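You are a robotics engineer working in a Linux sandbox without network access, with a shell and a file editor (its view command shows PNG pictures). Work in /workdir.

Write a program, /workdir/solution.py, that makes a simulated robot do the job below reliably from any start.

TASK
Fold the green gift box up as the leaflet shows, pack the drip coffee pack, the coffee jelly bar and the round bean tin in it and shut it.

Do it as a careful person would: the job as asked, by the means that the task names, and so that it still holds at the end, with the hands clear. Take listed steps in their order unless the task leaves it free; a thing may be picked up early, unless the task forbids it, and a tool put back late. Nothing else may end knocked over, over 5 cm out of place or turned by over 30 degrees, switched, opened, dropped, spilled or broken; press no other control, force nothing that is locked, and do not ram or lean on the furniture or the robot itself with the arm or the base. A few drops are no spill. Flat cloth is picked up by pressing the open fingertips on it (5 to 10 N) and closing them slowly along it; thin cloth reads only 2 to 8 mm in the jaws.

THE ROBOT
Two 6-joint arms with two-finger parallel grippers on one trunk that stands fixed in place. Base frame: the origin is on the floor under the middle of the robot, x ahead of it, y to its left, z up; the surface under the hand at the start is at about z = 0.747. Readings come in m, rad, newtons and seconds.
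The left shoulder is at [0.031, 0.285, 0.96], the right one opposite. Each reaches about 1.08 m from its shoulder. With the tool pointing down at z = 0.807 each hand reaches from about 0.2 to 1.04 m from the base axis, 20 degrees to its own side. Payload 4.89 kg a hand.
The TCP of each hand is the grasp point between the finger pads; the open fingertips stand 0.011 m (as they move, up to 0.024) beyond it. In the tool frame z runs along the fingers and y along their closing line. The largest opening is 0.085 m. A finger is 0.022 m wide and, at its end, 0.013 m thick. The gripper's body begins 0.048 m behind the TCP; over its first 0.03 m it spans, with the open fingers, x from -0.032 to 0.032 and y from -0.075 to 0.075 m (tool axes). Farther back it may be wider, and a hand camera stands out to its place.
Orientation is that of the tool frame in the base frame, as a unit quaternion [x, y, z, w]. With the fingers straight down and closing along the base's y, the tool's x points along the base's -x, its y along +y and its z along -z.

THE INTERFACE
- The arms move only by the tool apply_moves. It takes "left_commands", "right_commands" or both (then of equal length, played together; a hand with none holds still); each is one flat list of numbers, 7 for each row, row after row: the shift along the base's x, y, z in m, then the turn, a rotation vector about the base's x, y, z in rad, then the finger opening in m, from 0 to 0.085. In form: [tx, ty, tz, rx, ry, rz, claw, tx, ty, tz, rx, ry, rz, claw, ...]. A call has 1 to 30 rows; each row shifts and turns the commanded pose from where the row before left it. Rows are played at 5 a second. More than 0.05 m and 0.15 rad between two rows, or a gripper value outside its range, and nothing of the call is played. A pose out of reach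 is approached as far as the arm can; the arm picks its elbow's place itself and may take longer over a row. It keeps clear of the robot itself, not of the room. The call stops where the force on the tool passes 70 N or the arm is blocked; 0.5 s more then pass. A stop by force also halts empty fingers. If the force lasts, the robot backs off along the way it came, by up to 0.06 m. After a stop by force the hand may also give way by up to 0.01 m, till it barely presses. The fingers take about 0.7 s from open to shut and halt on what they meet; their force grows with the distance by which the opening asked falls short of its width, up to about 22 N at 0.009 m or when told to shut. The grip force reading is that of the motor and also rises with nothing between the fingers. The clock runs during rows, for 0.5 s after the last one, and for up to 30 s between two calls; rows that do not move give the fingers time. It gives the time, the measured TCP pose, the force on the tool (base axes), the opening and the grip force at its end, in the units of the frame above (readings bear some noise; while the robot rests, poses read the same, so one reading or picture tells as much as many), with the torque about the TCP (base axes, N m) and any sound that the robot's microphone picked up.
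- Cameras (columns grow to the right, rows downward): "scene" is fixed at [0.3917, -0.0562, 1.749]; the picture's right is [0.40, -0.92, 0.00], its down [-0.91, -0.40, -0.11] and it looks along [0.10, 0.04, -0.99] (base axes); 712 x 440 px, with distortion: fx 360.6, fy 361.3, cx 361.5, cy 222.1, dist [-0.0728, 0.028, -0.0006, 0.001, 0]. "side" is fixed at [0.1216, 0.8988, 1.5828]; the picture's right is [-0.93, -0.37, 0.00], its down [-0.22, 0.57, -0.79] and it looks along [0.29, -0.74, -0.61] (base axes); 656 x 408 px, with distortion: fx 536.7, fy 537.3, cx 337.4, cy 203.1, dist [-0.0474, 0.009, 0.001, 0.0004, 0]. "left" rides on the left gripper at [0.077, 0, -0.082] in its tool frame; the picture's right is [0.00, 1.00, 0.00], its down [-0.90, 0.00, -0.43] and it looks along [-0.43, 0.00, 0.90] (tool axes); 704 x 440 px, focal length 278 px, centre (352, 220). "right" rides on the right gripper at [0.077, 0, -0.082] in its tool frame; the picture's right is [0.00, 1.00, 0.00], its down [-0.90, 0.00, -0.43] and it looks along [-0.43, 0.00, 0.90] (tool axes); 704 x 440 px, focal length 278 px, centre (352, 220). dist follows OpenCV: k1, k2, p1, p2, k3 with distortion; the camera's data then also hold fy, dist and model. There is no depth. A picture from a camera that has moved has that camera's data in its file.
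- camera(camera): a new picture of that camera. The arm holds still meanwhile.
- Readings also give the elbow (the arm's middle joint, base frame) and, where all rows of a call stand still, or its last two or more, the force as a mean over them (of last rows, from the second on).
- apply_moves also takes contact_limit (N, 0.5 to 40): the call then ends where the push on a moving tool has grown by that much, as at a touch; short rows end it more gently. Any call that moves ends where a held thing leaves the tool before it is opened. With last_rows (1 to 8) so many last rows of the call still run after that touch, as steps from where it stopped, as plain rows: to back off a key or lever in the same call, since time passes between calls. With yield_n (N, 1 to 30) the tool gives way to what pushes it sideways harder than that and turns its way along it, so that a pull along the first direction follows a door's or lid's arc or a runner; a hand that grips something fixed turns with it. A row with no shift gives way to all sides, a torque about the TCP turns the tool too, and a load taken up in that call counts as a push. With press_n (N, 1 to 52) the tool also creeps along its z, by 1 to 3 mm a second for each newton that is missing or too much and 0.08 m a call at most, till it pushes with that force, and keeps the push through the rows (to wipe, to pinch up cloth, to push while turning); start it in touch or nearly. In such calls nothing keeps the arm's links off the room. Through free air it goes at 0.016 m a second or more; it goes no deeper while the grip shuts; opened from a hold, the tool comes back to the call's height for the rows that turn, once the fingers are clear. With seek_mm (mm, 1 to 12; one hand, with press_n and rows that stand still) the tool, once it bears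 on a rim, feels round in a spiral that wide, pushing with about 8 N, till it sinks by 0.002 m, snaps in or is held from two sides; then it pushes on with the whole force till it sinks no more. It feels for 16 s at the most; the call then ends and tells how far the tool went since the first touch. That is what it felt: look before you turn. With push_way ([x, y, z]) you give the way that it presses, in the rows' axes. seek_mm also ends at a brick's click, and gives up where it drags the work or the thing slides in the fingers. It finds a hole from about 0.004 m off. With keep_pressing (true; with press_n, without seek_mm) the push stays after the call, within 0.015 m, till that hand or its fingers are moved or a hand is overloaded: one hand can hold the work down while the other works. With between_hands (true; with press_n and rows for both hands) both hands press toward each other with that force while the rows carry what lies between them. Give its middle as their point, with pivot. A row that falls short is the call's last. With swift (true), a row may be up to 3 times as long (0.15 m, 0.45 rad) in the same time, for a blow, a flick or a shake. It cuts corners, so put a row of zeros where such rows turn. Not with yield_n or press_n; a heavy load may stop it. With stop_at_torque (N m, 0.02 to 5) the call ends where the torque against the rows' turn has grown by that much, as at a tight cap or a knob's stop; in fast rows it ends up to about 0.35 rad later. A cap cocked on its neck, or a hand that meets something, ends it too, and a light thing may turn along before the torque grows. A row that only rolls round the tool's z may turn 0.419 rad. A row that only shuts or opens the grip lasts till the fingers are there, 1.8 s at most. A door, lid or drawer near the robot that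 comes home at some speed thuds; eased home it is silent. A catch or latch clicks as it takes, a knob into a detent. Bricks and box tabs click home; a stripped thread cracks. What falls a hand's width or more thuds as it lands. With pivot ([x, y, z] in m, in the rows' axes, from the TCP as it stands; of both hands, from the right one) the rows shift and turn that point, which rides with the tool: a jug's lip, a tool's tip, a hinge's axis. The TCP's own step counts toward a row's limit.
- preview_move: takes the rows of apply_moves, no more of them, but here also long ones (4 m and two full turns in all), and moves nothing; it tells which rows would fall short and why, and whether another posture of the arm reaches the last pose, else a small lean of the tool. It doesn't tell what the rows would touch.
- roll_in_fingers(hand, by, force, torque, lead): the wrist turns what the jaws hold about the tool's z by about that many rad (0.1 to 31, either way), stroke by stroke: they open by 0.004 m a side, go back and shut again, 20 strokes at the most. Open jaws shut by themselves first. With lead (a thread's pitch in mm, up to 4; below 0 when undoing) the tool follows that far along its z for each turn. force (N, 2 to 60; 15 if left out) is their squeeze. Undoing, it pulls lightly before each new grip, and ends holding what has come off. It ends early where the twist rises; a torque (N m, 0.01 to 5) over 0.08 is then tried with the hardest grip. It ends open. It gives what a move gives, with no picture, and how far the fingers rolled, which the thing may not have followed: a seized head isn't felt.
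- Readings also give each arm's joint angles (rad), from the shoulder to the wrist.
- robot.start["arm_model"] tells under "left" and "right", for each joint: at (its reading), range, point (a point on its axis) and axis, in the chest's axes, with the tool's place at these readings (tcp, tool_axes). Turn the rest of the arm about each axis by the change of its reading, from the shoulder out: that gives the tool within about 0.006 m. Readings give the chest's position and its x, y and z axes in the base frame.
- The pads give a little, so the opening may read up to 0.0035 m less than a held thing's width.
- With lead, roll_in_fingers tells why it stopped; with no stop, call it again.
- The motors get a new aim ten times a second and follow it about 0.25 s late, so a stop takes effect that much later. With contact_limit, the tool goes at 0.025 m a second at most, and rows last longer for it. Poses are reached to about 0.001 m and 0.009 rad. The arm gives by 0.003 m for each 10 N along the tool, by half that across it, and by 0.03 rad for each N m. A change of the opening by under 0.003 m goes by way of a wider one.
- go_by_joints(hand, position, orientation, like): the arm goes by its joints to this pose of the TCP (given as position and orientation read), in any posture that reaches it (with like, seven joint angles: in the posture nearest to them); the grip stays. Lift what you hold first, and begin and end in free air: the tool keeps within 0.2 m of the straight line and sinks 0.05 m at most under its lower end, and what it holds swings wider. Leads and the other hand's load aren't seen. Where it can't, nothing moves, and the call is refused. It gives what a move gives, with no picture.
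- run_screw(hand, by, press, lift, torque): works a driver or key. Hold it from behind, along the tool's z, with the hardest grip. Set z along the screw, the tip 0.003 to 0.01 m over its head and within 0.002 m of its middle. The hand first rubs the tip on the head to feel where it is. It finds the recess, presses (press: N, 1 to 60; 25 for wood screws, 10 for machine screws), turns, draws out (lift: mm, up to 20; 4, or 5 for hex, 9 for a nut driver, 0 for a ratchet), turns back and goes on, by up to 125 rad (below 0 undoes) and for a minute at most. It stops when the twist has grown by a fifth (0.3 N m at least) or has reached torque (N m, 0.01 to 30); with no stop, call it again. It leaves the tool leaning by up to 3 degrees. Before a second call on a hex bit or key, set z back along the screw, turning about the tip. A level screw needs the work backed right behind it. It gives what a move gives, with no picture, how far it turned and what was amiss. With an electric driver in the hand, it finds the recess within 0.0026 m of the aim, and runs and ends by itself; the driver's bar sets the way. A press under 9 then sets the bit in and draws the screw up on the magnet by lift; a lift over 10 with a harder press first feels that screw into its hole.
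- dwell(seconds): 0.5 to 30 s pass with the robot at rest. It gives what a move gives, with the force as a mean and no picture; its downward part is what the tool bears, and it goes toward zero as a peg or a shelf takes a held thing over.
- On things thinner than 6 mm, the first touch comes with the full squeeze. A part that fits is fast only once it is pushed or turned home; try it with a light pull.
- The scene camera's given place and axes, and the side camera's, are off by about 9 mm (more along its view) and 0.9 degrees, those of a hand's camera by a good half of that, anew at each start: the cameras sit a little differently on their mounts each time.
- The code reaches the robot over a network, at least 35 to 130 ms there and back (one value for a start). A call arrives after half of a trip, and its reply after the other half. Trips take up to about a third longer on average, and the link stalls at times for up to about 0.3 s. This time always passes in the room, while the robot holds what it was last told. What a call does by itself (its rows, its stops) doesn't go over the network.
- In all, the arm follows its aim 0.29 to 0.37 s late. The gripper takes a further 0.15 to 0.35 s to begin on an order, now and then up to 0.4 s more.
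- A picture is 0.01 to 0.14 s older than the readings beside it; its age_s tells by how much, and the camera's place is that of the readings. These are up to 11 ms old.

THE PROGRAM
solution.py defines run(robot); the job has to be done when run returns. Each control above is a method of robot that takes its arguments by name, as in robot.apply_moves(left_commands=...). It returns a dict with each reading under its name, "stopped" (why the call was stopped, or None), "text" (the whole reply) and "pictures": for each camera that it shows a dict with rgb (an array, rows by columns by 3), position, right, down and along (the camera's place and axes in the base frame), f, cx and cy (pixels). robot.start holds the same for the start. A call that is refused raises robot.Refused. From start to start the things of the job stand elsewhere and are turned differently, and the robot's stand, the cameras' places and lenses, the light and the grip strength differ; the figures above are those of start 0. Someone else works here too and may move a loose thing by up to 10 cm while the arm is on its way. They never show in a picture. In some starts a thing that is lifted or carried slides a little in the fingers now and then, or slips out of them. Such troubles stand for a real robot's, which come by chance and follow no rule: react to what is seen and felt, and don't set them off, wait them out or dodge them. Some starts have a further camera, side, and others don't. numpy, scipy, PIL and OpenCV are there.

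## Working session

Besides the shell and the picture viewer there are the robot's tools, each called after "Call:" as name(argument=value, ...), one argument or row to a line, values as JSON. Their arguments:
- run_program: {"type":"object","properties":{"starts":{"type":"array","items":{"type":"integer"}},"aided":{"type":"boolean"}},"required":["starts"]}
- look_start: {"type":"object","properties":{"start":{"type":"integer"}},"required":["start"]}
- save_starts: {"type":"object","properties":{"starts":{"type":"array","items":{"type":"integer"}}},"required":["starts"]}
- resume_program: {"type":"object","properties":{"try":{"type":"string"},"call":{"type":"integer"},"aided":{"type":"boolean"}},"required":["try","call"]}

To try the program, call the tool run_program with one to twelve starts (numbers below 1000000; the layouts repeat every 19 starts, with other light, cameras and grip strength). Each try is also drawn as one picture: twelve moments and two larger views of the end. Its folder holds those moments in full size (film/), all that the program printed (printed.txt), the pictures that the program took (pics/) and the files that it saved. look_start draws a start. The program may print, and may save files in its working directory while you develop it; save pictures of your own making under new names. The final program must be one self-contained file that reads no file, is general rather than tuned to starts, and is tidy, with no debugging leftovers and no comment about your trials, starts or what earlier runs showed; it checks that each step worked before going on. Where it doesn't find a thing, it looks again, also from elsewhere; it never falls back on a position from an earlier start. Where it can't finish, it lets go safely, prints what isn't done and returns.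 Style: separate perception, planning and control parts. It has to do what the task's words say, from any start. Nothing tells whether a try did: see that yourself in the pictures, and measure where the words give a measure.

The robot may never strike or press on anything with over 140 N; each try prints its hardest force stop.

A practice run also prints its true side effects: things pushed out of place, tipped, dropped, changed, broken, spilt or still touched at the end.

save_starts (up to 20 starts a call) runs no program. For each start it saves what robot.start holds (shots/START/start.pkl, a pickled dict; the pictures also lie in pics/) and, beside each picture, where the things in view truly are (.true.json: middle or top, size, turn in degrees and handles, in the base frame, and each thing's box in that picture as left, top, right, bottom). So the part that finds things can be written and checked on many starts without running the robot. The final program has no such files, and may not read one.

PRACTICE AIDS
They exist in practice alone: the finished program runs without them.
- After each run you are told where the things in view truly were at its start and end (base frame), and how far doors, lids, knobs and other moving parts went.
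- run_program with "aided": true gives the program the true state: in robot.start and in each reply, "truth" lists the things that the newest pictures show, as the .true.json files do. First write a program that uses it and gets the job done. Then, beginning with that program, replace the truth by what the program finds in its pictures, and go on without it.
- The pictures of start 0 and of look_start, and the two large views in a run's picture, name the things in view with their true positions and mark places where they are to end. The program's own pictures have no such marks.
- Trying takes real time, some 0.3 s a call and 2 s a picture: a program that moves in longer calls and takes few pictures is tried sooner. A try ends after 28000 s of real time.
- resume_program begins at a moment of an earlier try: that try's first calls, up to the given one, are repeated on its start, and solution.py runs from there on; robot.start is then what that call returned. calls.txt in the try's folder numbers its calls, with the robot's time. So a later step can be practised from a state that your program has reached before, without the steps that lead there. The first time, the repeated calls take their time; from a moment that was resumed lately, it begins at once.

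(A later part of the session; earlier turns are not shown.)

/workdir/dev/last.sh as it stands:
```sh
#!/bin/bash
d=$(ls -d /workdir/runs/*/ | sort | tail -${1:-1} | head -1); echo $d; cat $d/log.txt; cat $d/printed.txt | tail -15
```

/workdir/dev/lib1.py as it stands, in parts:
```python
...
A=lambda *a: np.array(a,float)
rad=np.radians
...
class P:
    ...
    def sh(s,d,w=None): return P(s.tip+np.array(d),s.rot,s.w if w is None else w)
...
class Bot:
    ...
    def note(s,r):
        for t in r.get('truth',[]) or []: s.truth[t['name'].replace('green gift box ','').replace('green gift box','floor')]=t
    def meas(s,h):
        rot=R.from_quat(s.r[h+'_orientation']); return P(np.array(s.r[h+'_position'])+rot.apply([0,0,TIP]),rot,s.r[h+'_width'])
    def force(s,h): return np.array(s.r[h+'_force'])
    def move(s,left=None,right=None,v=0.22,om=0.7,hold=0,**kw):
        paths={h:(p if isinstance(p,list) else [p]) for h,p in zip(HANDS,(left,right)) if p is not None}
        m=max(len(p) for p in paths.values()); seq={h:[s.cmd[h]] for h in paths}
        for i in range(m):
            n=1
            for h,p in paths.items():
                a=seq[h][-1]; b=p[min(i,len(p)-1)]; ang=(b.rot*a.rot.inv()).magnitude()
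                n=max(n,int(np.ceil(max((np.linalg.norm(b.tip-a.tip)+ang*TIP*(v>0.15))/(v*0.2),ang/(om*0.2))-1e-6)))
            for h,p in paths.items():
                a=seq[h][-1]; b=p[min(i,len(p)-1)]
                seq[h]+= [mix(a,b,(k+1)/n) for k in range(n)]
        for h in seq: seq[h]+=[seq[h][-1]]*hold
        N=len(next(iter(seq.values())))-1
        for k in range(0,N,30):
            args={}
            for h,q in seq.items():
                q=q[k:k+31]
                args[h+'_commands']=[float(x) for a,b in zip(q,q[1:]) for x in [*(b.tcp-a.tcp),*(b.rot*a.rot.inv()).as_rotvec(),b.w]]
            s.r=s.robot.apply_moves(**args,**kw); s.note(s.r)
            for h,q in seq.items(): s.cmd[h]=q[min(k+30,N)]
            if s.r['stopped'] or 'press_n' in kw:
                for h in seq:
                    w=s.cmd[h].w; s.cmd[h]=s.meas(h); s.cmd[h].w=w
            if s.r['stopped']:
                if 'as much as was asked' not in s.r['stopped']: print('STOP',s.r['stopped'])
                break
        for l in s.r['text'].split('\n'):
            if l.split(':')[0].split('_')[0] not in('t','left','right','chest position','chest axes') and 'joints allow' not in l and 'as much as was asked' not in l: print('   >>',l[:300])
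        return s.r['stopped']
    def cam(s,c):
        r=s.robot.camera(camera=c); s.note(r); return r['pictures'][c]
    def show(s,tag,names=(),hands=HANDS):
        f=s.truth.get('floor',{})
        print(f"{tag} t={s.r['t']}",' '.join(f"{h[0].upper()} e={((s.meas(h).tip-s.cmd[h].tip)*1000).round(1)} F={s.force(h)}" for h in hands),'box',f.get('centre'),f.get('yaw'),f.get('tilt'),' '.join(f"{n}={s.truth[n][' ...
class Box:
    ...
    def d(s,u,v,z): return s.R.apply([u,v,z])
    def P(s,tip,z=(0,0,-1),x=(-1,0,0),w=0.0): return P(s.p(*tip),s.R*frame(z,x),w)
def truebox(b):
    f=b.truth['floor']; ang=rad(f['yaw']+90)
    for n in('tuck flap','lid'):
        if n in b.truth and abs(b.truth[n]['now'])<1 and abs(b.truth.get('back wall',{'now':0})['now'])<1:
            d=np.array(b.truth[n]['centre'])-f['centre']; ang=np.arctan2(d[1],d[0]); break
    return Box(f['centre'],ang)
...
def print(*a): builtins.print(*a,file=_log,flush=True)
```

Call:
run_program(
  starts=[9],
  aided=true,
)

```text
start 9: the program ran to its end; ended at 51 s after 20 calls; force stops 0; side effects: gift is still touched; picture: runs/008_start9/film.png
truly, at the start (base frame, m): green gift box middle [0.751, -0.028, 0.748], turned -83.0 degrees; drip coffee pack middle [0.823, 0.254, 0.758], turned -75.0 degrees; green gift box inside top [0.755, -0.027, 0.749], turned -83.0 degrees; coffee jelly bar middle [0.685, 0.322, 0.757], turned 58.0 degrees; round bean tin middle [0.788, -0.318, 0.758], turned 115.0 degrees; green gift box right front ear middle [0.679, -0.151, 0.748], turned to -0.0 degrees (shut 90.0, open 0.0); green gift box front wall middle [0.664, -0.039, 0.748], turned to 0.0 degrees (shut 90.0, open 0.0); green gift box left front ear middle [0.651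, 0.074, 0.748], turned to -0.0 degrees (shut 90.0, open 0.0); green gift box left inner wall middle [0.727, 0.162, 0.748], turned to 0.0 degrees (shut 90.0, open 0.0); green gift box right wall top middle [0.771, -0.184, 0.748], turned to 0.0 degrees (shut 90.0, open 0.0); green gift box right outer wall middle [0.766, -0.15, 0.748], turned to -0.0 degrees (shut 90.0, open 0.0); green gift box right inner wall middle [0.775, -0.217, 0.748], turned to 0.0 degrees (shut 90.0, open 0.0); green gift box left wall top middle [0.731, 0.128, 0.748], turned to 0.0 degrees (shut 90.0, open 0.0); green gift box left outer wall middle [0.736, 0.094, 0.748], turned to -0.0 degrees (shut 90.0, open 0.0); green gift box right back ear middle [0.851, -0.129, 0.748], turned to 0.0 degrees (shut 90.0, open 0.0); green gift box left back ear middle [0.823, 0.095, 0.748], turned to 0.0 degrees (shut 90.0, open 0.0)
truly, at the end (base frame, m): green gift box middle [0.754, -0.028, 0.748], turned -82.0 degrees; drip coffee pack middle [0.823, 0.254, 0.758], turned -75.0 degrees; green gift box inside top [0.758, -0.027, 0.749], turned -82.0 degrees; coffee jelly bar middle [0.685, 0.322, 0.757], turned 58.0 degrees; round bean tin middle [0.788, -0.318, 0.758], turned 115.0 degrees; green gift box left outer wall middle [0.736, 0.094, 0.748], turned to 0.0 degrees (shut 90.0, open 0.0); green gift box left back ear middle [0.823, 0.096, 0.748], turned to 0.0 degrees (shut 90.0, open 0.0); green gift box back wall middle [0.841, -0.015, 0.748], turned to 0.0 degrees (shut 90.0, open 0.0); green gift box left wall top middle [0.731, 0.128, 0.748], turned to -0.0 degrees (shut 90.0, open 0.0); green gift box front wall middle [0.667, -0.041, 0.748], turned to 0.2 degrees (shut 90.0, open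 0.0); green gift box right front ear middle [0.685, -0.153, 0.748], turned to -0.0 degrees (shut 90.0, open 0.0); green gift box left inner wall middle [0.726, 0.161, 0.748], turned to -0.0 degrees (shut 90.0, open 0.0); green gift box left front ear middle [0.652, 0.072, 0.748], turned to 0.0 degrees (shut 90.0, open 0.0); green gift box left lid wing middle [0.912, 0.103, 0.748], turned to 0.0 degrees (shut 90.0, open 0.0); green gift box lid middle [0.927, -0.003, 0.748], turned to -0.0 degrees (shut 90.0, open 0.0); green gift box right outer wall middle [0.771, -0.15, 0.748], turned to -0.0 degrees (shut 90.0, open 0.0)
truly, parts that move: green gift box right front ear turns from 90 (shut) to 0 (open) degrees: -0 at the start, -0 to -0 on the way, -0 at the end; green gift box front wall turns from 90 (shut) to 0 (open) degrees: 0 at the start, 0 to 0.2 on the way, 0.2 at the end; green gift box left front ear turns from 90 (shut) to 0 (open) degrees: -0 at the start, -0 to -0 on the way, 0 at the end; green gift box left inner wall turns from 90 (shut) to 0 (open) degrees: 0 at the start, 0 to 0 on the way, -0 at the end; green gift box right wall top turns from 90 (shut) to 0 (open) degrees: 0 at the start, 0 to 0 on the way, -0 at the end; green gift box right outer wall turns from 90 (shut) to 0 (open) degrees: -0 at the start, -0 to -0 on the way, -0 at the end; green gift box right inner wall turns from 90 (shut) to 0 (open) degrees: 0 at the start, 0 to 0 on the way, 0 at the end; green gift box left wall top turns from 90 (shut) to 0 (open) degrees: 0 at the start, 0 to 0 on the way, -0 at the end
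```

```bash
/workdir/dev/last.sh
```

```text
/workdir/runs/008_start9/
table t=9.7 L e=[ 0.1 -0.   0. ] F=[-2.9  0.9 12.4] R e=[0. 0. 0.] F=[-0.8  1.3  3.2] box [0.751, -0.028, 0.748] -83.0 0 
[ 0.6221 -0.096   0.7467]
edge t=11.1 L e=[ 0.1 -0.   0. ] F=[-4.   0.3 12.4] R e=[0. 0. 0.] F=[-1.6  0.   2.4] box [0.751, -0.028, 0.748] -83.0 0 front wall=-0.0
[ 0.6261 -0.096   0.7468]
edge t=12.2 L e=[0.7 0.2 0. ] F=[-1.3  0.4 11.2] R e=[0. 0. 0.] F=[-5.4 -0.6  4.2] box [0.752, -0.028, 0.748] -82.0 0 front wall=-0.0
[ 0.6292 -0.0963  0.7469]
arc t=13.7 L e=[ 1.1  0.3 -0.1] F=[-0.4  0.3 11.9] R e=[ 1.6  0.7 -1.4] F=[0.5 0.5 0.3] box [0.754, -0.028, 0.748] -82.0 0 front wall=0.2
arc t=15.2 L e=[ 1.1  0.3 -0.1] F=[-0.3  0.3 11.6] R e=[ 0.7  0.9 -0.5] F=[-0.5 -0.3 -0.2] box [0.754, -0.028, 0.748] -82.0 0 front wall=0.2
arc t=16.7 L e=[ 1.1  0.3 -0.1] F=[-1.1  0.6 11.8] R e=[2.3 0.8 0. ] F=[-0.9  0.2  0.1] box [0.754, -0.028, 0.748] -82.0 0 front wall=0.2
push 70 t=18.0 R e=[ 2.5  0.7 -1. ] F=[-0.8 -0.3 -1. ] box [0.754, -0.028, 0.748] -82.0 0 front wall=0.2
  rel 70 t=19.3  box [0.754, -0.028, 0.748] -82.0 0 front wall=0.2
push 90 t=21.0 R e=[2.1 0.2 0.5] F=[ 0.1  0.1 -1.2] box [0.754, -0.028, 0.748] -82.0 0 front wall=0.2
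  rel 90 t=22.5  box [0.754, -0.028, 0.748] -82.0 0 front wall=0.2
push 110 t=24.4 R e=[ 1.1 -0.2 -2.2] F=[-0.4 -0.9 -0.4] box [0.754, -0.028, 0.748] -82.0 0 front wall=0.2
  rel 110 t=26.3  box [0.754, -0.028, 0.748] -82.0 0 front wall=0.2
push 130 t=28.4 R e=[ 2.1  1.4 -1.2] F=[-0.5  0.1  0.1] box [0.754, -0.028, 0.748] -82.0 0 front wall=0.2
  rel 130 t=30.4  box [0.754, -0.028, 0.748] -82.0 0 front wall=0.2
later t=51.0 L e=[ 1.1  0.2 -0.1] F=[-0.5  1.  11.2] R e=[1.4 0.7 0.3] F=[0.  0.8 0.4] box [0.754, -0.028, 0.748] -82.0 0 front wall=0.2
```

```bash
cd /workdir; cat > solution.py <<'E'
exec(open('/workdir/dev/lib1.py').read())
def run(robot):
    b=Bot(robot); B=truebox(b)
    t=rad(30); V=-0.03
    H=B.P((0.04,V,0.012),z=(0,-np.sin(t),-np.cos(t)),x=(0,1,0))
    F=B.P((-0.118-0.011-0.008,V,0.004))
    b.move(H.sh([0,0,0.1]),F.sh([0,0,0.1])); b.move(H,F)
    b.move(left=H,hold=8,press_n=15,keep_pressing=True,push_way=[0,0,-1])
    b.move(right=F,hold=10,press_n=4); b.show('table'); print(b.meas('right').tip)
    N=['front wall']
    for k in range(4):
        b.move(right=b.cmd['right'].sh(B.d(0.002 if k else 0.007,0,0)),v=0.01,press_n=2); b.show('edge',N); print(b.meas('right').tip)
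        if b.force('right')@B.d(1,0,0)<-5: break
    L=0.062
    F0=b.cmd['right']
    for a0,a1 in((0,1),(1,2),(2,3),(3,5),(5,10),(10,25),(25,50)):
        b.move(right=[F0.sh(B.d(L*(1-np.cos(a)),0,L*np.sin(a))) for a in rad(np.linspace(a0,a1,3)[1:])],v=0.05); b.show('arc',N); print(b.meas('right').tip)
    b.cam('scene'); b.cam('side')
    if b.truth['front wall']['now']<10: return
    for a in (70,90,110,130):
        h=0.045*np.sin(rad(a)) if a>90 else 0.047
        u=-0.056-0.011-0.001-(L*np.cos(rad(a)) if a<90 else h/np.tan(rad(a)))
        b.move(right=B.P((u,V,h)),v=0.08); b.show(f'push {a}',N,['right'])
        b.move(right=[B.P((u-0.02,V,0.047)),B.P((-0.135,V,0.047))],v=0.1); b.show(f'  rel {a}',N,[])
    b.r=robot.dwell(seconds=20); b.note(b.r); b.show('later',N)
E
```

```text
(no output)
```

Call:
run_program(
  starts=[9],
  aided=true,
)

```text
start 9: the program ran to its end; ended at 54 s after 24 calls; force stops 0; side effects: gift is still touched; picture: runs/009_start9/film.png
truly, at the start (base frame, m): green gift box middle [0.751, -0.028, 0.748], turned -83.0 degrees; drip coffee pack middle [0.823, 0.254, 0.758], turned -75.0 degrees; green gift box inside top [0.755, -0.027, 0.749], turned -83.0 degrees; coffee jelly bar middle [0.685, 0.322, 0.757], turned 58.0 degrees; round bean tin middle [0.788, -0.318, 0.758], turned 115.0 degrees; green gift box right front ear middle [0.679, -0.151, 0.748], turned to -0.0 degrees (shut 90.0, open 0.0); green gift box front wall middle [0.664, -0.039, 0.748], turned to 0.0 degrees (shut 90.0, open 0.0); green gift box left front ear middle [0.651, 0.074, 0.748], turned to -0.0 degrees (shut 90.0, open 0.0); green gift box left inner wall middle [0.727, 0.162, 0.748], turned to 0.0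 degrees (shut 90.0, open 0.0); green gift box right wall top middle [0.771, -0.184, 0.748], turned to 0.0 degrees (shut 90.0, open 0.0); green gift box right outer wall middle [0.766, -0.15, 0.748], turned to -0.0 degrees (shut 90.0, open 0.0); green gift box right inner wall middle [0.775, -0.217, 0.748], turned to 0.0 degrees (shut 90.0, open 0.0); green gift box left wall top middle [0.731, 0.128, 0.748], turned to 0.0 degrees (shut 90.0, open 0.0); green gift box left outer wall middle [0.736, 0.094, 0.748], turned to -0.0 degrees (shut 90.0, open 0.0); green gift box right back ear middle [0.851, -0.129, 0.748], turned to 0.0 degrees (shut 90.0, open 0.0); green gift box left back ear middle [0.823, 0.095, 0.748], turned to 0.0 degrees (shut 90.0, open 0.0)
truly, at the end (base frame, m): green gift box middle [0.753, -0.028, 0.748], turned -83.0 degrees; drip coffee pack middle [0.823, 0.254, 0.758], turned -75.0 degrees; green gift box inside top [0.757, -0.028, 0.749], turned -83.0 degrees; coffee jelly bar middle [0.685, 0.322, 0.757], turned 58.0 degrees; round bean tin middle [0.788, -0.318, 0.758], turned 115.0 degrees; green gift box back wall middle [0.84, -0.017, 0.748], turned to 0.0 degrees (shut 90.0, open 0.0); green gift box front wall middle [0.671, -0.039, 0.765], turned to 31.5 degrees (shut 90.0, open 0.0); green gift box right back ear middle [0.853, -0.129, 0.748], turned to 0.0 degrees (shut 90.0, open 0.0); green gift box right front ear middle [0.687, -0.151, 0.764], turned to 0.0 degrees (shut 90.0, open 0.0); green gift box right outer wall middle [0.769, -0.15, 0.748], turned to 0.0 degrees (shut 90.0, open 0.0); green gift box lid middle [0.926, -0.005, 0.748], turned to -0.0 degrees (shut 90.0, open 0.0); green gift box left back ear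 middle [0.824, 0.095, 0.748], turned to 0.0 degrees (shut 90.0, open 0.0); green gift box right wall top middle [0.773, -0.184, 0.748], turned to -0.0 degrees (shut 90.0, open 0.0); green gift box left outer wall middle [0.737, 0.094, 0.748], turned to 0.1 degrees (shut 90.0, open 0.0); green gift box left front ear middle [0.657, 0.074, 0.764], turned to -0.0 degrees (shut 90.0, open 0.0); green gift box right lid wing middle [0.941, -0.111, 0.748], turned to 0.0 degrees (shut 90.0, open 0.0)
truly, parts that move: green gift box right front ear turns from 90 (shut) to 0 (open) degrees: -0 at the start, -0 to -0 on the way, 0 at the end; green gift box front wall turns from 90 (shut) to 0 (open) degrees: 0 at the start, 0 to 69.1 on the way, 31.5 at the end; green gift box left front ear turns from 90 (shut) to 0 (open) degrees: -0 at the start, -0 to -0 on the way, -0 at the end; green gift box left inner wall turns from 90 (shut) to 0 (open) degrees: 0 at the start, 0 to 0 on the way, 0 at the end; green gift box right wall top turns from 90 (shut) to 0 (open) degrees: 0 at the start, 0 to 0 on the way, -0 at the end; green gift box right outer wall turns from 90 (shut) to 0 (open) degrees: -0 at the start, -0 to -0 on the way, 0 at the end; green gift box right inner wall turns from 90 (shut) to 0 (open) degrees: 0 at the start, 0 to 0 on the way, 0 at the end; green gift box left wall top turns from 90 (shut) to 0 (open) degrees: 0 at the start, 0 to 0 on the way, 0 at the end
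```

```bash
/workdir/dev/last.sh
```

```text
/workdir/runs/009_start9/
table t=9.6 L e=[0. 0. 0.] F=[-3.1  1.3 14.7] R e=[0. 0. 0.] F=[-0.4 -1.2  3.5] box [0.751, -0.028, 0.748] -83.0 0 
[ 0.6196 -0.0769  0.7467]
edge t=11.1 L e=[0.1 0.  0. ] F=[-4.1  0.5 14.5] R e=[0. 0. 0.] F=[-3.8  0.2  3.3] box [0.751, -0.028, 0.748] -83.0 0 front wall=-0.0
[ 0.6254 -0.076   0.7468]
edge t=12.0 L e=[ 0.6  0.2 -0. ] F=[-1.4  2.7 15.1] R e=[0. 0. 0.] F=[-7.4 -0.2  5.2] box [0.752, -0.028, 0.748] -83.0 0 front wall=-0.0
[ 0.626  -0.076   0.7469]
arc t=13.1 L e=[0.5 0.1 0.1] F=[-1.5  1.9 16.2] R e=[ 0.1 -0.1 -1.1] F=[-4.6  0.2  1.4] box [0.752, -0.028, 0.748] -83.0 0 front wall=0.0
[ 0.6261 -0.0761  0.7469]
arc t=14.2 L e=[0.6 0.  0.1] F=[-0.2  2.3 16. ] R e=[ 0.2 -0.  -1.4] F=[-4.   0.4 -0.4] box [0.752, -0.028, 0.748] -83.0 0 front wall=0.6
[ 0.6262 -0.076   0.7477]
arc t=15.3 L e=[0.7 0.  0.1] F=[-1.8  2.5 15.3] R e=[ 0.5 -0.  -1. ] F=[-5.5  0.  -0.2] box [0.752, -0.028, 0.748] -83.0 0 front wall=1.9
[ 0.6265 -0.076   0.7491]
arc t=16.4 L e=[0.7 0.  0.1] F=[-0.6  2.2 14.4] R e=[ 0.3 -0.2 -1.6] F=[-4.   0.2 -0.9] box [0.752, -0.028, 0.748] -83.0 0 front wall=3.4
[ 0.6265 -0.0762  0.7507]
arc t=17.5 L e=[ 0.8 -0.1  0.1] F=[-0.1  1.9 15.7] R e=[ 0.6 -0.  -0.8] F=[-3.5 -1.9 -1.3] box [0.752, -0.028, 0.748] -83.0 0 front wall=9.0
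[ 0.6275 -0.0758  0.7569]
arc t=18.6 L e=[ 1.5 -0.1  0.1] F=[ 0.3  0.9 15.1] R e=[ 1.  -0.8  0.3] F=[-5.1  0.5 -1.3] box [0.753, -0.028, 0.748] -82.0 0 front wall=23.7
[ 0.6327 -0.0761  0.7734]
arc t=20.1 L e=[ 1.5 -0.1  0.1] F=[ 2.   1.7 14.4] R e=[ 0.3 -0.7  0.2] F=[-4.9 -1.6  2.4] box [0.753, -0.028, 0.748] -83.0 0 front wall=47.6
[ 0.6482 -0.074   0.7946]
push 70 t=21.4 R e=[ 2.4 -2.3 12.6] F=[-10.3  -9.2  26.4] box [0.753, -0.028, 0.748] -83.0 0 front wall=69.1
  rel 70 t=22.7  box [0.753, -0.028, 0.748] -83.0 0 front wall=31.6
push 90 t=24.4 R e=[ 3.3 -0.8  1.4] F=[-0.9  0.4 -0.4] box [0.753, -0.028, 0.748] -83.0 0 front wall=31.6
  rel 90 t=25.9  box [0.753, -0.028, 0.748] -83.0 0 front wall=31.6
push 110 t=27.9 R e=[ 1.8 -0.2 -0.9] F=[-0.4 -0.2  0.1] box [0.753, -0.028, 0.748] -83.0 0 front wall=31.6
  rel 110 t=29.8  box [0.753, -0.028, 0.748] -83.0 0 front wall=31.5
push 130 t=31.9 R e=[ 2.8 -0.  -0.6] F=[0.7 1.  0.6] box [0.753, -0.028, 0.748] -83.0 0 front wall=31.5
  rel 130 t=33.8  box [0.753, -0.028, 0.748] -83.0 0 front wall=31.5
later t=54.4 L e=[ 1.6 -0.   0.1] F=[ 0.9 -0.2 16.1] R e=[ 2.7  1.  -0.9] F=[ 0.5  1.  -0.3] box [0.753, -0.028, 0.748] -83.0 0 front wall=31.5
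```

```bash
cd /workdir
cat > solution.py <<'E'
exec(open('/workdir/dev/lib1.py').read())
def run(robot):
    b=Bot(robot); B=truebox(b)
    t=rad(30); V=-0.03
    H=B.P((0.10,V,0.012),z=(0,-np.sin(t),-np.cos(t)),x=(0,1,0))
    F=B.P((-0.118-0.011-0.008,V,0.004))
    b.move(H.sh([0,0,0.1]),F.sh([0,0,0.1])); b.move(H,F)
    b.move(left=H,hold=8,press_n=15,keep_pressing=True,push_way=[0,0,-1])
    b.move(right=F,hold=10,press_n=4)
    N=['front wall']
    for k in range(4):
        b.move(right=b.cmd['right'].sh(B.d(0.002 if k else 0.007,0,0)),v=0.01,press_n=2)
        if b.force('right')@B.d(1,0,0)<-5: break
    L=0.062
    F0=b.cmd['right']
    b.move(right=[F0.sh(B.d(L*(1-np.cos(a)),0,L*np.sin(a))) for a in rad(np.linspace(0,55,12)[1:])],v=0.05); b.show('arc',N,['right'])
    b.move(right=B.P((-0.14,V,0.05))); b.show('rel',N,[])
    be=rad(50); z=A(np.cos(be),0,-np.sin(be)); x=A(np.sin(be),0,np.cos(be))
    def at(a,r=0.04):
        a=rad(a); d=A(-np.cos(a),0,np.sin(a)); n=A(-np.sin(a),0,-np.cos(a))
        e=A(-0.056,V,0.001)+d*r+n*0.001
        tip=e-x*0.011*(1 if x@n<0 else -1)
        return B.P(tip,z=z,x=-x)
    b.move(right=[B.P((-0.15,V,0.05),z=z,x=-x),B.P((-0.14,V,0.011),z=z,x=-x),at(30)]); b.show('under',N,['right'])
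    for a in (50,70,90,100,110,120,130,140,155):
        b.move(right=[at(k) for k in np.linspace(a-20,a,4)],v=0.08); b.show(f'push {a}',N,['right'])
        if a==130: b.cam('scene'); b.cam('side')
        b.move(right=[at(k) for k in np.linspace(a,max(a-75,25),5)],v=0.1); b.show(f'  rel {a}',N,[])
    b.r=robot.dwell(seconds=20); b.note(b.r); b.show('later',N)
E
```

```text
(no output)
```

Call:
run_program(
  starts=[9],
  aided=true,
)

```text
start 9: the program ran to its end; ended at 71 s after 30 calls; force stops 0; side effects: gift back is still touched; picture: runs/010_start9/film.png
truly, at the start (base frame, m): green gift box middle [0.751, -0.028, 0.748], turned -83.0 degrees; drip coffee pack middle [0.823, 0.254, 0.758], turned -75.0 degrees; green gift box inside top [0.755, -0.027, 0.749], turned -83.0 degrees; coffee jelly bar middle [0.685, 0.322, 0.757], turned 58.0 degrees; round bean tin middle [0.788, -0.318, 0.758], turned 115.0 degrees; green gift box right front ear middle [0.679, -0.151, 0.748], turned to -0.0 degrees (shut 90.0, open 0.0); green gift box front wall middle [0.664, -0.039, 0.748], turned to 0.0 degrees (shut 90.0, open 0.0); green gift box left front ear middle [0.651, 0.074, 0.748], turned to -0.0 degrees (shut 90.0, open 0.0); green gift box left inner wall middle [0.727, 0.162, 0.748], turned to 0.0 degrees (shut 90.0, open 0.0); green gift box right wall top middle [0.771, -0.184, 0.748], turned to 0.0 degrees (shut 90.0, open 0.0); green gift box right outer wall middle [0.766, -0.15, 0.748], turned to -0.0 degrees (shut 90.0, open 0.0); green gift box right inner wall middle [0.775, -0.217, 0.748], turned to 0.0 degrees (shut 90.0, open 0.0); green gift box left wall top middle [0.731, 0.128, 0.748], turned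 to 0.0 degrees (shut 90.0, open 0.0); green gift box left outer wall middle [0.736, 0.094, 0.748], turned to -0.0 degrees (shut 90.0, open 0.0); green gift box right back ear middle [0.851, -0.129, 0.748], turned to 0.0 degrees (shut 90.0, open 0.0); green gift box left back ear middle [0.823, 0.095, 0.748], turned to 0.0 degrees (shut 90.0, open 0.0)
truly, at the end (base frame, m): green gift box middle [0.754, -0.028, 0.748], turned -83.0 degrees; drip coffee pack middle [0.823, 0.254, 0.758], turned -75.0 degrees; green gift box inside top [0.758, -0.027, 0.749], turned -83.0 degrees; coffee jelly bar middle [0.685, 0.322, 0.757], turned 58.0 degrees; round bean tin middle [0.788, -0.318, 0.758], turned 115.0 degrees; green gift box back wall middle [0.841, -0.017, 0.748], turned to -0.0 degrees (shut 90.0, open 0.0); green gift box front wall middle [0.667, -0.039, 0.753], turned to 9.0 degrees (shut 90.0, open 0.0); green gift box lid middle [0.927, -0.006, 0.748], turned to 0.1 degrees (shut 90.0, open 0.0); green gift box right front ear middle [0.683, -0.151, 0.753], turned to -0.0 degrees (shut 90.0, open 0.0); green gift box right back ear middle [0.854, -0.129, 0.748], turned to 0.1 degrees (shut 90.0, open 0.0); green gift box right lid wing middle [0.942, -0.111, 0.748], turned to 0.2 degrees (shut 90.0, open 0.0); green gift box left back ear middle [0.825, 0.095, 0.748], turned to 0.1 degrees (shut 90.0, open 0.0); green gift box right outer wall middle [0.77, -0.15, 0.748], turned to 0.1 degrees (shut 90.0, open 0.0); green gift box left lid wing middle [0.915, 0.1, 0.748], turned to 0.2 degrees (shut 90.0, open 0.0); green gift box left front ear middle [0.654, 0.073, 0.753], turned to -0.0 degrees (shut 90.0, open 0.0); green gift box tuck flap middle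 [1.01, 0.005, 0.748], turned to -0.0 degrees (shut 90.0, open 0.0)
truly, parts that move: green gift box right front ear turns from 90 (shut) to 0 (open) degrees: -0 at the start, -0 to -0 on the way, -0 at the end; green gift box front wall turns from 90 (shut) to 0 (open) degrees: 0 at the start, 0 to 13.9 on the way, 9 at the end; green gift box left front ear turns from 90 (shut) to 0 (open) degrees: -0 at the start, -0 to -0 on the way, -0 at the end; green gift box left inner wall turns from 90 (shut) to 0 (open) degrees: 0 at the start, 0 to 0 on the way, 0 at the end; green gift box right wall top turns from 90 (shut) to 0 (open) degrees: 0 at the start, 0 to 0 on the way, -0 at the end; green gift box right outer wall turns from 90 (shut) to 0 (open) degrees: -0 at the start, -0 to 0.1 on the way, 0.1 at the end; green gift box right inner wall turns from 90 (shut) to 0 (open) degrees: 0 at the start, 0 to 0 on the way, 0 at the end; green gift box left wall top turns from 90 (shut) to 0 (open) degrees: 0 at the start, 0 to 0 on the way, 0 at the end
```

```bash
/workdir/dev/last.sh
```

```text
/workdir/runs/010_start9/
arc t=14.9 R e=[ 2.3  1.1 -0.9] F=[ 0.8 -0.1  0.7] box [0.754, -0.028, 0.748] -83.0 0 front wall=13.9
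rel t=16.0  box [0.754, -0.028, 0.748] -83.0 0 front wall=13.9
under t=18.3 R e=[ 2.1 -2.  -0.1] F=[-0.7  0.1  1.1] box [0.754, -0.028, 0.748] -83.0 0 front wall=4.1
push 50 t=19.8 R e=[ 3.  -1.1 -0.6] F=[0.5 0.9 0.8] box [0.754, -0.028, 0.748] -83.0 0 front wall=10.7
  rel 50 t=21.5  box [0.754, -0.028, 0.748] -83.0 0 front wall=1.7
push 70 t=23.2 R e=[2.9 0.  0.8] F=[-0.1 -0.6 -0.3] box [0.754, -0.028, 0.748] -83.0 0 front wall=10.3
  rel 70 t=24.9  box [0.754, -0.028, 0.748] -83.0 0 front wall=0.6
push 90 t=26.6 R e=[ 2.4 -0.8  0.1] F=[-0.8  0.3 -0.8] box [0.754, -0.028, 0.748] -83.0 0 front wall=9.5
  rel 90 t=28.3  box [0.754, -0.028, 0.748] -83.0 0 front wall=2.0
push 100 t=30.3 R e=[ 3.  -0.6 -0.5] F=[-1.1  0.1  0.4] box [0.754, -0.028, 0.748] -83.0 0 front wall=9.3
  rel 100 t=32.0  box [0.754, -0.028, 0.748] -83.0 0 front wall=0.9
push 110 t=33.9 R e=[ 1.9 -0.8 -0.4] F=[ 0.1  0.5 -0.2] box [0.754, -0.028, 0.748] -83.0 0 front wall=9.0
  rel 110 t=35.6  box [0.754, -0.028, 0.748] -83.0 0 front wall=7.1
push 120 t=37.5 R e=[ 2.3 -0.3 -0.4] F=[ 0.  -0.5  0. ] box [0.754, -0.028, 0.748] -83.0 0 front wall=9.0
  rel 120 t=39.2  box [0.754, -0.028, 0.748] -83.0 0 front wall=9.0
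push 130 t=41.1 R e=[ 3.8  0.1 -1.4] F=[-0.5 -0.6  0.6] box [0.754, -0.028, 0.748] -83.0 0 front wall=9.0
  rel 130 t=43.0  box [0.754, -0.028, 0.748] -83.0 0 front wall=9.0
push 140 t=44.9 R e=[ 2.4 -0.5  0. ] F=[-0.3  0.4  0.3] box [0.754, -0.028, 0.748] -83.0 0 front wall=9.0
  rel 140 t=46.6  box [0.754, -0.028, 0.748] -83.0 0 front wall=9.0
push 155 t=48.8 R e=[ 1.9 -0.9  0. ] F=[-1.4 -0.5  0.6] box [0.754, -0.028, 0.748] -83.0 0 front wall=9.0
  rel 155 t=50.6  box [0.754, -0.028, 0.748] -83.0 0 front wall=9.0
later t=71.3 L e=[ 2.2  0.3 -0.1] F=[ 2.2  1.6 15.7] R e=[2.1 0.6 0.4] F=[ 0.6  0.5 -0.2] box [0.754, -0.028, 0.748] -83.0 0 front wall=9.0
```

```bash
cd /workdir; cat > solution.py <<'E'
exec(open('/workdir/dev/lib1.py').read())
def run(robot):
    b=Bot(robot); B=truebox(b)
    t=rad(30); V=-0.035
    H=B.P((0.09,0.03,0.012),z=(0,-np.sin(t),-np.cos(t)),x=(0,1,0))
    be=rad(55); z=A(np.cos(be),0,-np.sin(be)); x=A(np.sin(be),0,np.cos(be))
    F=B.P((-0.16,V,-0.02),z=z,x=-x)
    b.move(H.sh([0,0,0.1]),F.sh([0,0,0.12])); b.move(H,F)
    b.move(left=H,hold=8,press_n=15,keep_pressing=True,push_way=[0,0,-1])
    N=['front wall']
    def at(a,r=0.045):
        a=rad(a); d=A(-np.cos(a),0,np.sin(a)); n=A(-np.sin(a),0,-np.cos(a))
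        e=A(-0.056,V,0.001)+d*r+n*0.001
        if a<be: e=e+n*(0.062-r)*np.tan(be-a)
        tip=e-x*0.011*(1 if x@n<0 else -1)
        return B.P(tip,z=z,x=-x)
    b.move(right=at(-5,0.052)); b.show('under',N,['right'])
    prev=0
    for a in (15,30,50,70,90,100,110,120,130,140,155,170):
        b.move(right=[at(k,0.052 if k<20 else 0.045) for k in np.linspace(prev,a,8)],v=0.08); b.show(f'push {a}',N,['right'])
        if a==130: b.cam('scene'); b.cam('side')
        prev=max(a*0.4-5,0)
        b.move(right=[at(k,0.052 if k<20 else 0.045) for k in np.linspace(a,prev,8)],v=0.1); b.show(f'  rel {a}',N,[])
    b.r=robot.dwell(seconds=20); b.note(b.r); b.show('later',N)
E
```

```text
(no output)
```

Call:
run_program(
  starts=[0],
  aided=true,
)

```text
start 0: the program ran to its end; ended at 89 s after 31 calls; force stops 0; side effects: gift back is still touched; picture: runs/011_start0/film.png
truly, at the start (base frame, m): green gift box middle [0.391, -0.059, 0.748], turned -87.0 degrees; drip coffee pack middle [0.584, 0.166, 0.758], turned -165.0 degrees; green gift box inside top [0.395, -0.058, 0.749], turned -87.0 degrees; coffee jelly bar middle [0.552, 0.256, 0.757], turned 16.0 degrees; round bean tin middle [0.524, -0.28, 0.758], turned -25.0 degrees; green gift box right lid wing middle [0.573, -0.155, 0.748], turned to 0.0 degrees (shut 90.0, open 0.0); green gift box right back ear middle [0.484, -0.167, 0.748], turned to 0.0 degrees (shut 90.0, open 0.0); green gift box lid middle [0.566, -0.049, 0.748], turned to -0.0 degrees (shut 90.0, open 0.0); green gift box tuck flap middle [0.649, -0.044, 0.748], turned to -0.0 degrees (shut 90.0, open 0.0); green gift box right wall top middle [0.4, -0.216, 0.748], turned to 0.0 degrees (shut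 90.0, open 0.0); green gift box right inner wall middle [0.402, -0.249, 0.748], turned to 0.0 degrees (shut 90.0, open 0.0); green gift box right outer wall middle [0.398, -0.181, 0.748], turned to -0.0 degrees (shut 90.0, open 0.0); green gift box back wall middle [0.479, -0.054, 0.748], turned to -0.0 degrees (shut 90.0, open 0.0); leaflet middle [0.759, -0.46, 0.88], turned -90.0 degrees; green gift box left lid wing middle [0.561, 0.058, 0.748], turned to 0.0 degrees (shut 90.0, open 0.0); green gift box left back ear middle [0.471, 0.059, 0.748], turned to 0.0 degrees (shut 90.0, open 0.0)
truly, at the end (base frame, m): green gift box middle [0.392, -0.059, 0.748], turned -87.0 degrees; drip coffee pack middle [0.584, 0.166, 0.758], turned -165.0 degrees; green gift box inside top [0.396, -0.059, 0.749], turned -87.0 degrees; coffee jelly bar middle [0.552, 0.256, 0.757], turned 16.0 degrees; round bean tin middle [0.524, -0.28, 0.758], turned -25.0 degrees; green gift box back wall middle [0.48, -0.054, 0.748], turned to 0.0 degrees (shut 90.0, open 0.0); green gift box left back ear middle [0.472, 0.059, 0.748], turned to 0.1 degrees (shut 90.0, open 0.0); green gift box lid middle [0.566, -0.049, 0.748], turned to 0.0 degrees (shut 90.0, open 0.0); green gift box left lid wing middle [0.561, 0.058, 0.748], turned to 0.2 degrees (shut 90.0, open 0.0); green gift box front wall middle [0.304, -0.064, 0.748], turned to -0.0 degrees (shut 90.0, open 0.0); green gift box left outer wall middle [0.385, 0.064, 0.748], turned to 0.0 degrees (shut 90.0, open 0.0); green gift box right front ear middle [0.312, -0.177, 0.748], turned to -0.0 degrees (shut 90.0, open 0.0); green gift box left wall top middle [0.383, 0.098, 0.748], turned to -0.0 degrees (shut 90.0, open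 0.0); green gift box right back ear middle [0.484, -0.167, 0.748], turned to 0.1 degrees (shut 90.0, open 0.0); green gift box left inner wall middle [0.381, 0.132, 0.748], turned to -0.0 degrees (shut 90.0, open 0.0); green gift box right lid wing middle [0.573, -0.155, 0.748], turned to 0.1 degrees (shut 90.0, open 0.0)
truly, parts that move: green gift box right lid wing turns from 90 (shut) to 0 (open) degrees: 0 at the start, 0 to 0.1 on the way, 0.1 at the end; green gift box right back ear turns from 90 (shut) to 0 (open) degrees: 0 at the start, 0 to 0.1 on the way, 0.1 at the end; green gift box lid turns from 90 (shut) to 0 (open) degrees: -0 at the start, -0 to -0 on the way, 0 at the end; green gift box tuck flap turns from 90 (shut) to 0 (open) degrees: -0 at the start, -0 to -0 on the way, -0 at the end; green gift box right wall top turns from 90 (shut) to 0 (open) degrees: 0 at the start, 0 to 0 on the way, -0 at the end; green gift box right inner wall turns from 90 (shut) to 0 (open) degrees: 0 at the start, 0 to 0 on the way, 0 at the end; green gift box right outer wall turns from 90 (shut) to 0 (open) degrees: -0 at the start, -0 to -0 on the way, -0 at the end; green gift box back wall turns from 90 (shut) to 0 (open) degrees: -0 at the start, -0 to -0 on the way, 0 at the end
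```

```bash
/workdir/dev/last.sh
```

```text
/workdir/runs/011_start0/
   >> right hand out of reach, approached as far as the arm can: row 3 (row 3: the arm would meet the robot's body; short by 0.035 m and 0.0 rad)
   >> right hand out of reach, approached as far as the arm can: row 1 (row 1: the arm would meet the robot's body; short by 0.017 m and 0.0 rad)
under t=8.4 R e=[-41.   -2.7  44. ] F=[-0.7  0.   0.7] box [0.391, -0.059, 0.748] -87.0 0 front wall=-0.0
push 15 t=10.9 R e=[-39.4  -3.2  42. ] F=[ 0.1 -0.4  0.2] box [0.391, -0.059, 0.748] -87.0 0 front wall=-0.0
  rel 15 t=13.3  box [0.391, -0.059, 0.748] -87.0 0 front wall=-0.0
push 30 t=15.8 R e=[-39.6  -3.   42.7] F=[ 1.1 -0.1 -0.4] box [0.391, -0.059, 0.748] -87.0 0 front wall=-0.0
  rel 30 t=18.2  box [0.391, -0.059, 0.748] -87.0 0 front wall=-0.0
push 50 t=20.6 R e=[-40.   -3.7  41.2] F=[ 0.4  0.1 -0.6] box [0.391, -0.059, 0.748] -87.0 0 front wall=-0.0
  rel 50 t=23.1  box [0.391, -0.059, 0.748] -87.0 0 front wall=-0.0
push 70 t=25.5 R e=[-40.7  -3.   43. ] F=[ 0.4 -0.7  0.4] box [0.391, -0.059, 0.748] -87.0 0 front wall=-0.0
  rel 70 t=27.9  box [0.391, -0.059, 0.748] -87.0 0 front wall=-0.0
push 90 t=30.4 R e=[-40.   -2.7  42.3] F=[ 0.2 -0.3  0.4] box [0.391, -0.059, 0.748] -87.0 0 front wall=-0.0
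  rel 90 t=32.8  box [0.391, -0.059, 0.748] -87.0 0 front wall=-0.0
push 100 t=35.2 R e=[-39.6  -3.1  42.3] F=[-0.4  0.1  0.1] box [0.392, -0.059, 0.748] -87.0 0 front wall=-0.0
  rel 100 t=37.6  box [0.392, -0.059, 0.748] -87.0 0 front wall=-0.0
push 110 t=40.1 R e=[-40.2  -3.4  41.6] F=[-0.5 -1.2  0.1] box [0.392, -0.059, 0.748] -87.0 0 front wall=-0.0
  rel 110 t=42.5  box [0.392, -0.059, 0.748] -87.0 0 front wall=-0.0
push 120 t=45.0 R e=[-38.7  -3.1  41.8] F=[ 0.2 -0.3 -0.3] box [0.392, -0.059, 0.748] -87.0 0 front wall=-0.0
  rel 120 t=47.4  box [0.392, -0.059, 0.748] -87.0 0 front wall=-0.0
push 130 t=49.8 R e=[-39.6  -3.8  43.2] F=[0.4 0.  0. ] box [0.392, -0.059, 0.748] -87.0 0 front wall=-0.0
  rel 130 t=52.5  box [0.392, -0.059, 0.748] -87.0 0 front wall=-0.0
push 140 t=55.0 R e=[-39.9  -3.3  42.7] F=[-0.6  0.2  0. ] box [0.392, -0.059, 0.748] -87.0 0 front wall=-0.0
  rel 140 t=57.4  box [0.392, -0.059, 0.748] -87.0 0 front wall=-0.0
push 155 t=60.0 R e=[-38.8  -3.2  44.1] F=[-0.5 -0.2 -0.1] box [0.392, -0.059, 0.748] -87.0 0 front wall=-0.0
  rel 155 t=62.6  box [0.392, -0.059, 0.748] -87.0 0 front wall=-0.0
push 170 t=65.3 R e=[-40.1  -2.9  42.5] F=[-0.5  0.1 -0.1] box [0.392, -0.059, 0.748] -87.0 0 front wall=-0.0
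  rel 170 t=67.9  box [0.392, -0.059, 0.748] -87.0 0 front wall=-0.0
later t=88.5 L e=[ 0.4 -0.1 -0. ] F=[-2.3  0.8 14.4] R e=[-39.5  -3.7  41.9] F=[ 0.5  0.2 -0.6] box [0.392, -0.059, 0.748] -87.0 0 front wall=-0.0
```

```bash
cd /workdir; python3 - <<'E'
s=open('dev/lib1.py').read()
s=s.replace("if s.r['stopped'] or 'press_n' in kw:","if s.r['stopped'] or 'press_n' in kw or 'out of reach' in s.r['text']:")
open('dev/lib1.py','w').write(s)
s=open('solution.py').read()
s=s.replace("    t=rad(30); V=-0.035\n","""    t=rad(30); V=-0.035
    H=B.P((0.05,0,0.006),x=(-1,0,0),w=0.085).sh([0,0,-0.013])
    b.move(H.sh([0,0,0.1])); b.move(H); b.move(left=H,hold=8,press_n=6)
    b.move(left=b.cmd['left'].sh([-0.055,0,0]),v=0.05,press_n=6); b.show('drag'); b.move(left=b.cmd['left'].sh([0,0,0.05])); B=truebox(b)
""")
open('solution.py','w').write(s)
E
```

```text
(no output)
```

Call:
run_program(
  starts=[2],
  aided=true,
)

```text
start 2: the program ran to its end; ended at 98 s after 36 calls; force stops 0; side effects: gift back is still touched; picture: runs/012_start2/film.png
truly, at the start (base frame, m): green gift box middle [0.577, 0.059, 0.748], turned -86.0 degrees; drip coffee pack middle [0.732, 0.291, 0.758], turned 34.0 degrees; green gift box inside top [0.581, 0.059, 0.749], turned -86.0 degrees; coffee jelly bar middle [0.576, 0.313, 0.758], turned 148.0 degrees; round bean tin middle [0.675, -0.263, 0.758], turned 147.0 degrees; green gift box right inner wall middle [0.591, -0.132, 0.748], turned to -0.0 degrees (shut 90.0, open 0.0); green gift box right wall top middle [0.589, -0.098, 0.748], turned to -0.0 degrees (shut 90.0, open 0.0); green gift box left inner wall middle [0.562, 0.249, 0.748], turned to -0.0 degrees (shut 90.0, open 0.0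); green gift box right back ear middle [0.671, -0.048, 0.748], turned to 0.0 degrees (shut 90.0, open 0.0); green gift box right outer wall middle [0.586, -0.064, 0.748], turned to -0.0 degrees (shut 90.0, open 0.0); green gift box left wall top middle [0.565, 0.215, 0.748], turned to -0.0 degrees (shut 90.0, open 0.0); green gift box left back ear middle [0.654, 0.178, 0.748], turned to 0.0 degrees (shut 90.0, open 0.0); green gift box left lid wing middle [0.744, 0.178, 0.748], turned to 0.0 degrees (shut 90.0, open 0.0); green gift box right lid wing middle [0.76, -0.034, 0.748], turned to 0.0 degrees (shut 90.0, open 0.0); green gift box left outer wall middle [0.567, 0.181, 0.748], turned to -0.0 degrees (shut 90.0, open 0.0); green gift box right front ear middle [0.499, -0.061, 0.748], turned to -0.0 degrees (shut 90.0, open 0.0)
truly, at the end (base frame, m): green gift box middle [0.552, 0.055, 0.763], turned -85.0 degrees; drip coffee pack middle [0.732, 0.291, 0.758], turned 34.0 degrees; green gift box inside top [0.556, 0.056, 0.763], turned -85.0 degrees; coffee jelly bar middle [0.571, 0.315, 0.757], turned 144.0 degrees; round bean tin middle [0.675, -0.263, 0.758], turned 147.0 degrees; green gift box front wall middle [0.474, 0.048, 0.797], turned to 23.9 degrees (shut 90.0, open 0.0); green gift box back wall middle [0.638, 0.063, 0.748], turned to 15.2 degrees (shut 90.0, open 0.0); green gift box left back ear middle [0.626, 0.175, 0.748], turned to 1.1 degrees (shut 90.0, open 0.0); green gift box right front ear middle [0.485, -0.064, 0.796], turned to -0.1 degrees (shut 90.0, open 0.0); green gift box lid middle [0.724, 0.07, 0.748], turned to 0.1 degrees (shut 90.0, open 0.0); green gift box left outer wall middle [0.541, 0.178, 0.763], turned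 to 0.4 degrees (shut 90.0, open 0.0); green gift box left lid wing middle [0.716, 0.177, 0.748], turned to 0.3 degrees (shut 90.0, open 0.0); green gift box left front ear middle [0.465, 0.161, 0.796], turned to -0.1 degrees (shut 90.0, open 0.0); green gift box left wall top middle [0.539, 0.212, 0.763], turned to -0.4 degrees (shut 90.0, open 0.0); green gift box right back ear middle [0.646, -0.05, 0.748], turned to 0.2 degrees (shut 90.0, open 0.0); green gift box right outer wall middle [0.563, -0.067, 0.763], turned to 0.3 degrees (shut 90.0, open 0.0)
truly, parts that move: green gift box right inner wall turns from 90 (shut) to 0 (open) degrees: -0 at the start, -0 to -0 on the way, -0 at the end; green gift box right wall top turns from 90 (shut) to 0 (open) degrees: -0 at the start, -0 to -0 on the way, -0 at the end; green gift box left inner wall turns from 90 (shut) to 0 (open) degrees: -0 at the start, -0 to -0 on the way, -0 at the end; green gift box right back ear turns from 90 (shut) to 0 (open) degrees: 0 at the start, 0 to 0.2 on the way, 0.2 at the end; green gift box right outer wall turns from 90 (shut) to 0 (open) degrees: -0 at the start, -0 to 0.6 on the way, 0.3 at the end; green gift box left wall top turns from 90 (shut) to 0 (open) degrees: -0 at the start, -1.1 to -0 on the way, -0.4 at the end; green gift box left back ear turns from 90 (shut) to 0 (open) degrees: 0 at the start, 0 to 1.1 on the way, 1.1 at the end; green gift box left lid wing turns from 90 (shut) to 0 (open) degrees: 0 at the start, 0 to 0.3 on the way, 0.3 at the end
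```

```bash
/workdir/dev/last.sh | sed 's/box \[.*\] [-0-9.]* [0-9]* //'
```

```text
/workdir/runs/012_start2/
drag t=8.4 L e=[0. 0. 0.] F=[ 2.2 -0.1  6.6] R e=[-0.1  0.1  0. ] F=[-0.3 -0.5  0.1] 
under t=18.3 R e=[ 1.  -0.1 -1.2] F=[1.5 0.2 0.4] front wall=0.1
push 15 t=20.7 R e=[-0.  -0.1  0.4] F=[-2.5  0.7  0.6] front wall=2.0
  rel 15 t=23.1  front wall=1.5
push 30 t=25.5 R e=[-0.7 -0.6 -0.2] F=[-1.6 -0.6 -0.9] front wall=4.1
  rel 30 t=27.9  front wall=2.3
push 50 t=30.3 R e=[-1.1 -0.5  0.3] F=[-1.3 -0.9 -0.1] front wall=6.3
  rel 50 t=32.8  front wall=2.0
push 70 t=35.2 R e=[-1.3 -0.3  0.8] F=[-4.3 -1.8  1.8] front wall=32.4
  rel 70 t=37.7  front wall=13.4
push 90 t=40.1 R e=[-5.  -1.5  2.1] F=[-11.9  -4.    2.6] front wall=43.6
  rel 90 t=42.5  front wall=19.1
push 100 t=44.9 R e=[-2.3  0.1 -0.5] F=[-1.3 -0.7 -0.2] front wall=49.7
  rel 100 t=47.4  front wall=22.9
push 110 t=49.8 R e=[-1.3  0.2 -0.3] F=[-2.1  0.2  0. ] front wall=45.2
  rel 110 t=52.2  front wall=23.2
push 120 t=54.6 R e=[-0.9  0.5 -1. ] F=[-1.8 -0.9  0.8] front wall=42.5
  rel 120 t=57.0  front wall=23.4
push 130 t=59.4 R e=[-0.7 -0.3  0.3] F=[-2.5  0.   0.1] front wall=40.1
  rel 130 t=62.2  front wall=23.6
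push 140 t=64.7 R e=[-1.3 -0.3 -0.1] F=[-2.4  0.6  0.3] front wall=33.5
  rel 140 t=67.1  front wall=23.7
push 155 t=69.7 R e=[-4.1  0.4  4.2] F=[-11.9  -1.1   9.3] front wall=23.2
  rel 155 t=72.3  front wall=23.8
push 170 t=74.9 R e=[-4.4  0.9  5.6] F=[-14.1  -1.7  12. ] front wall=29.5
  rel 170 t=77.5  front wall=24.0
later t=98.1 L e=[ 2.1  1.1 -0.3] F=[ 4.3  1.9 15.8] R e=[-0.5 -1.2  0.1] F=[-0.6  0.2  0.7] front wall=23.9
```

```bash
cd /workdir
python3 - <<'E'
s=open('solution.py').read()
s=s.replace("H=B.P((0.09,0.03,0.012),z=(0,-np.sin(t),-np.cos(t)),x=(0,1,0))","H=B.P((0.04,0.0,0.012),z=(-np.sin(t),0,-np.cos(t)),x=(-1,0,0),w=0.06)")
open('solution.py','w').write(s)
E
```

```text
(no output)
```

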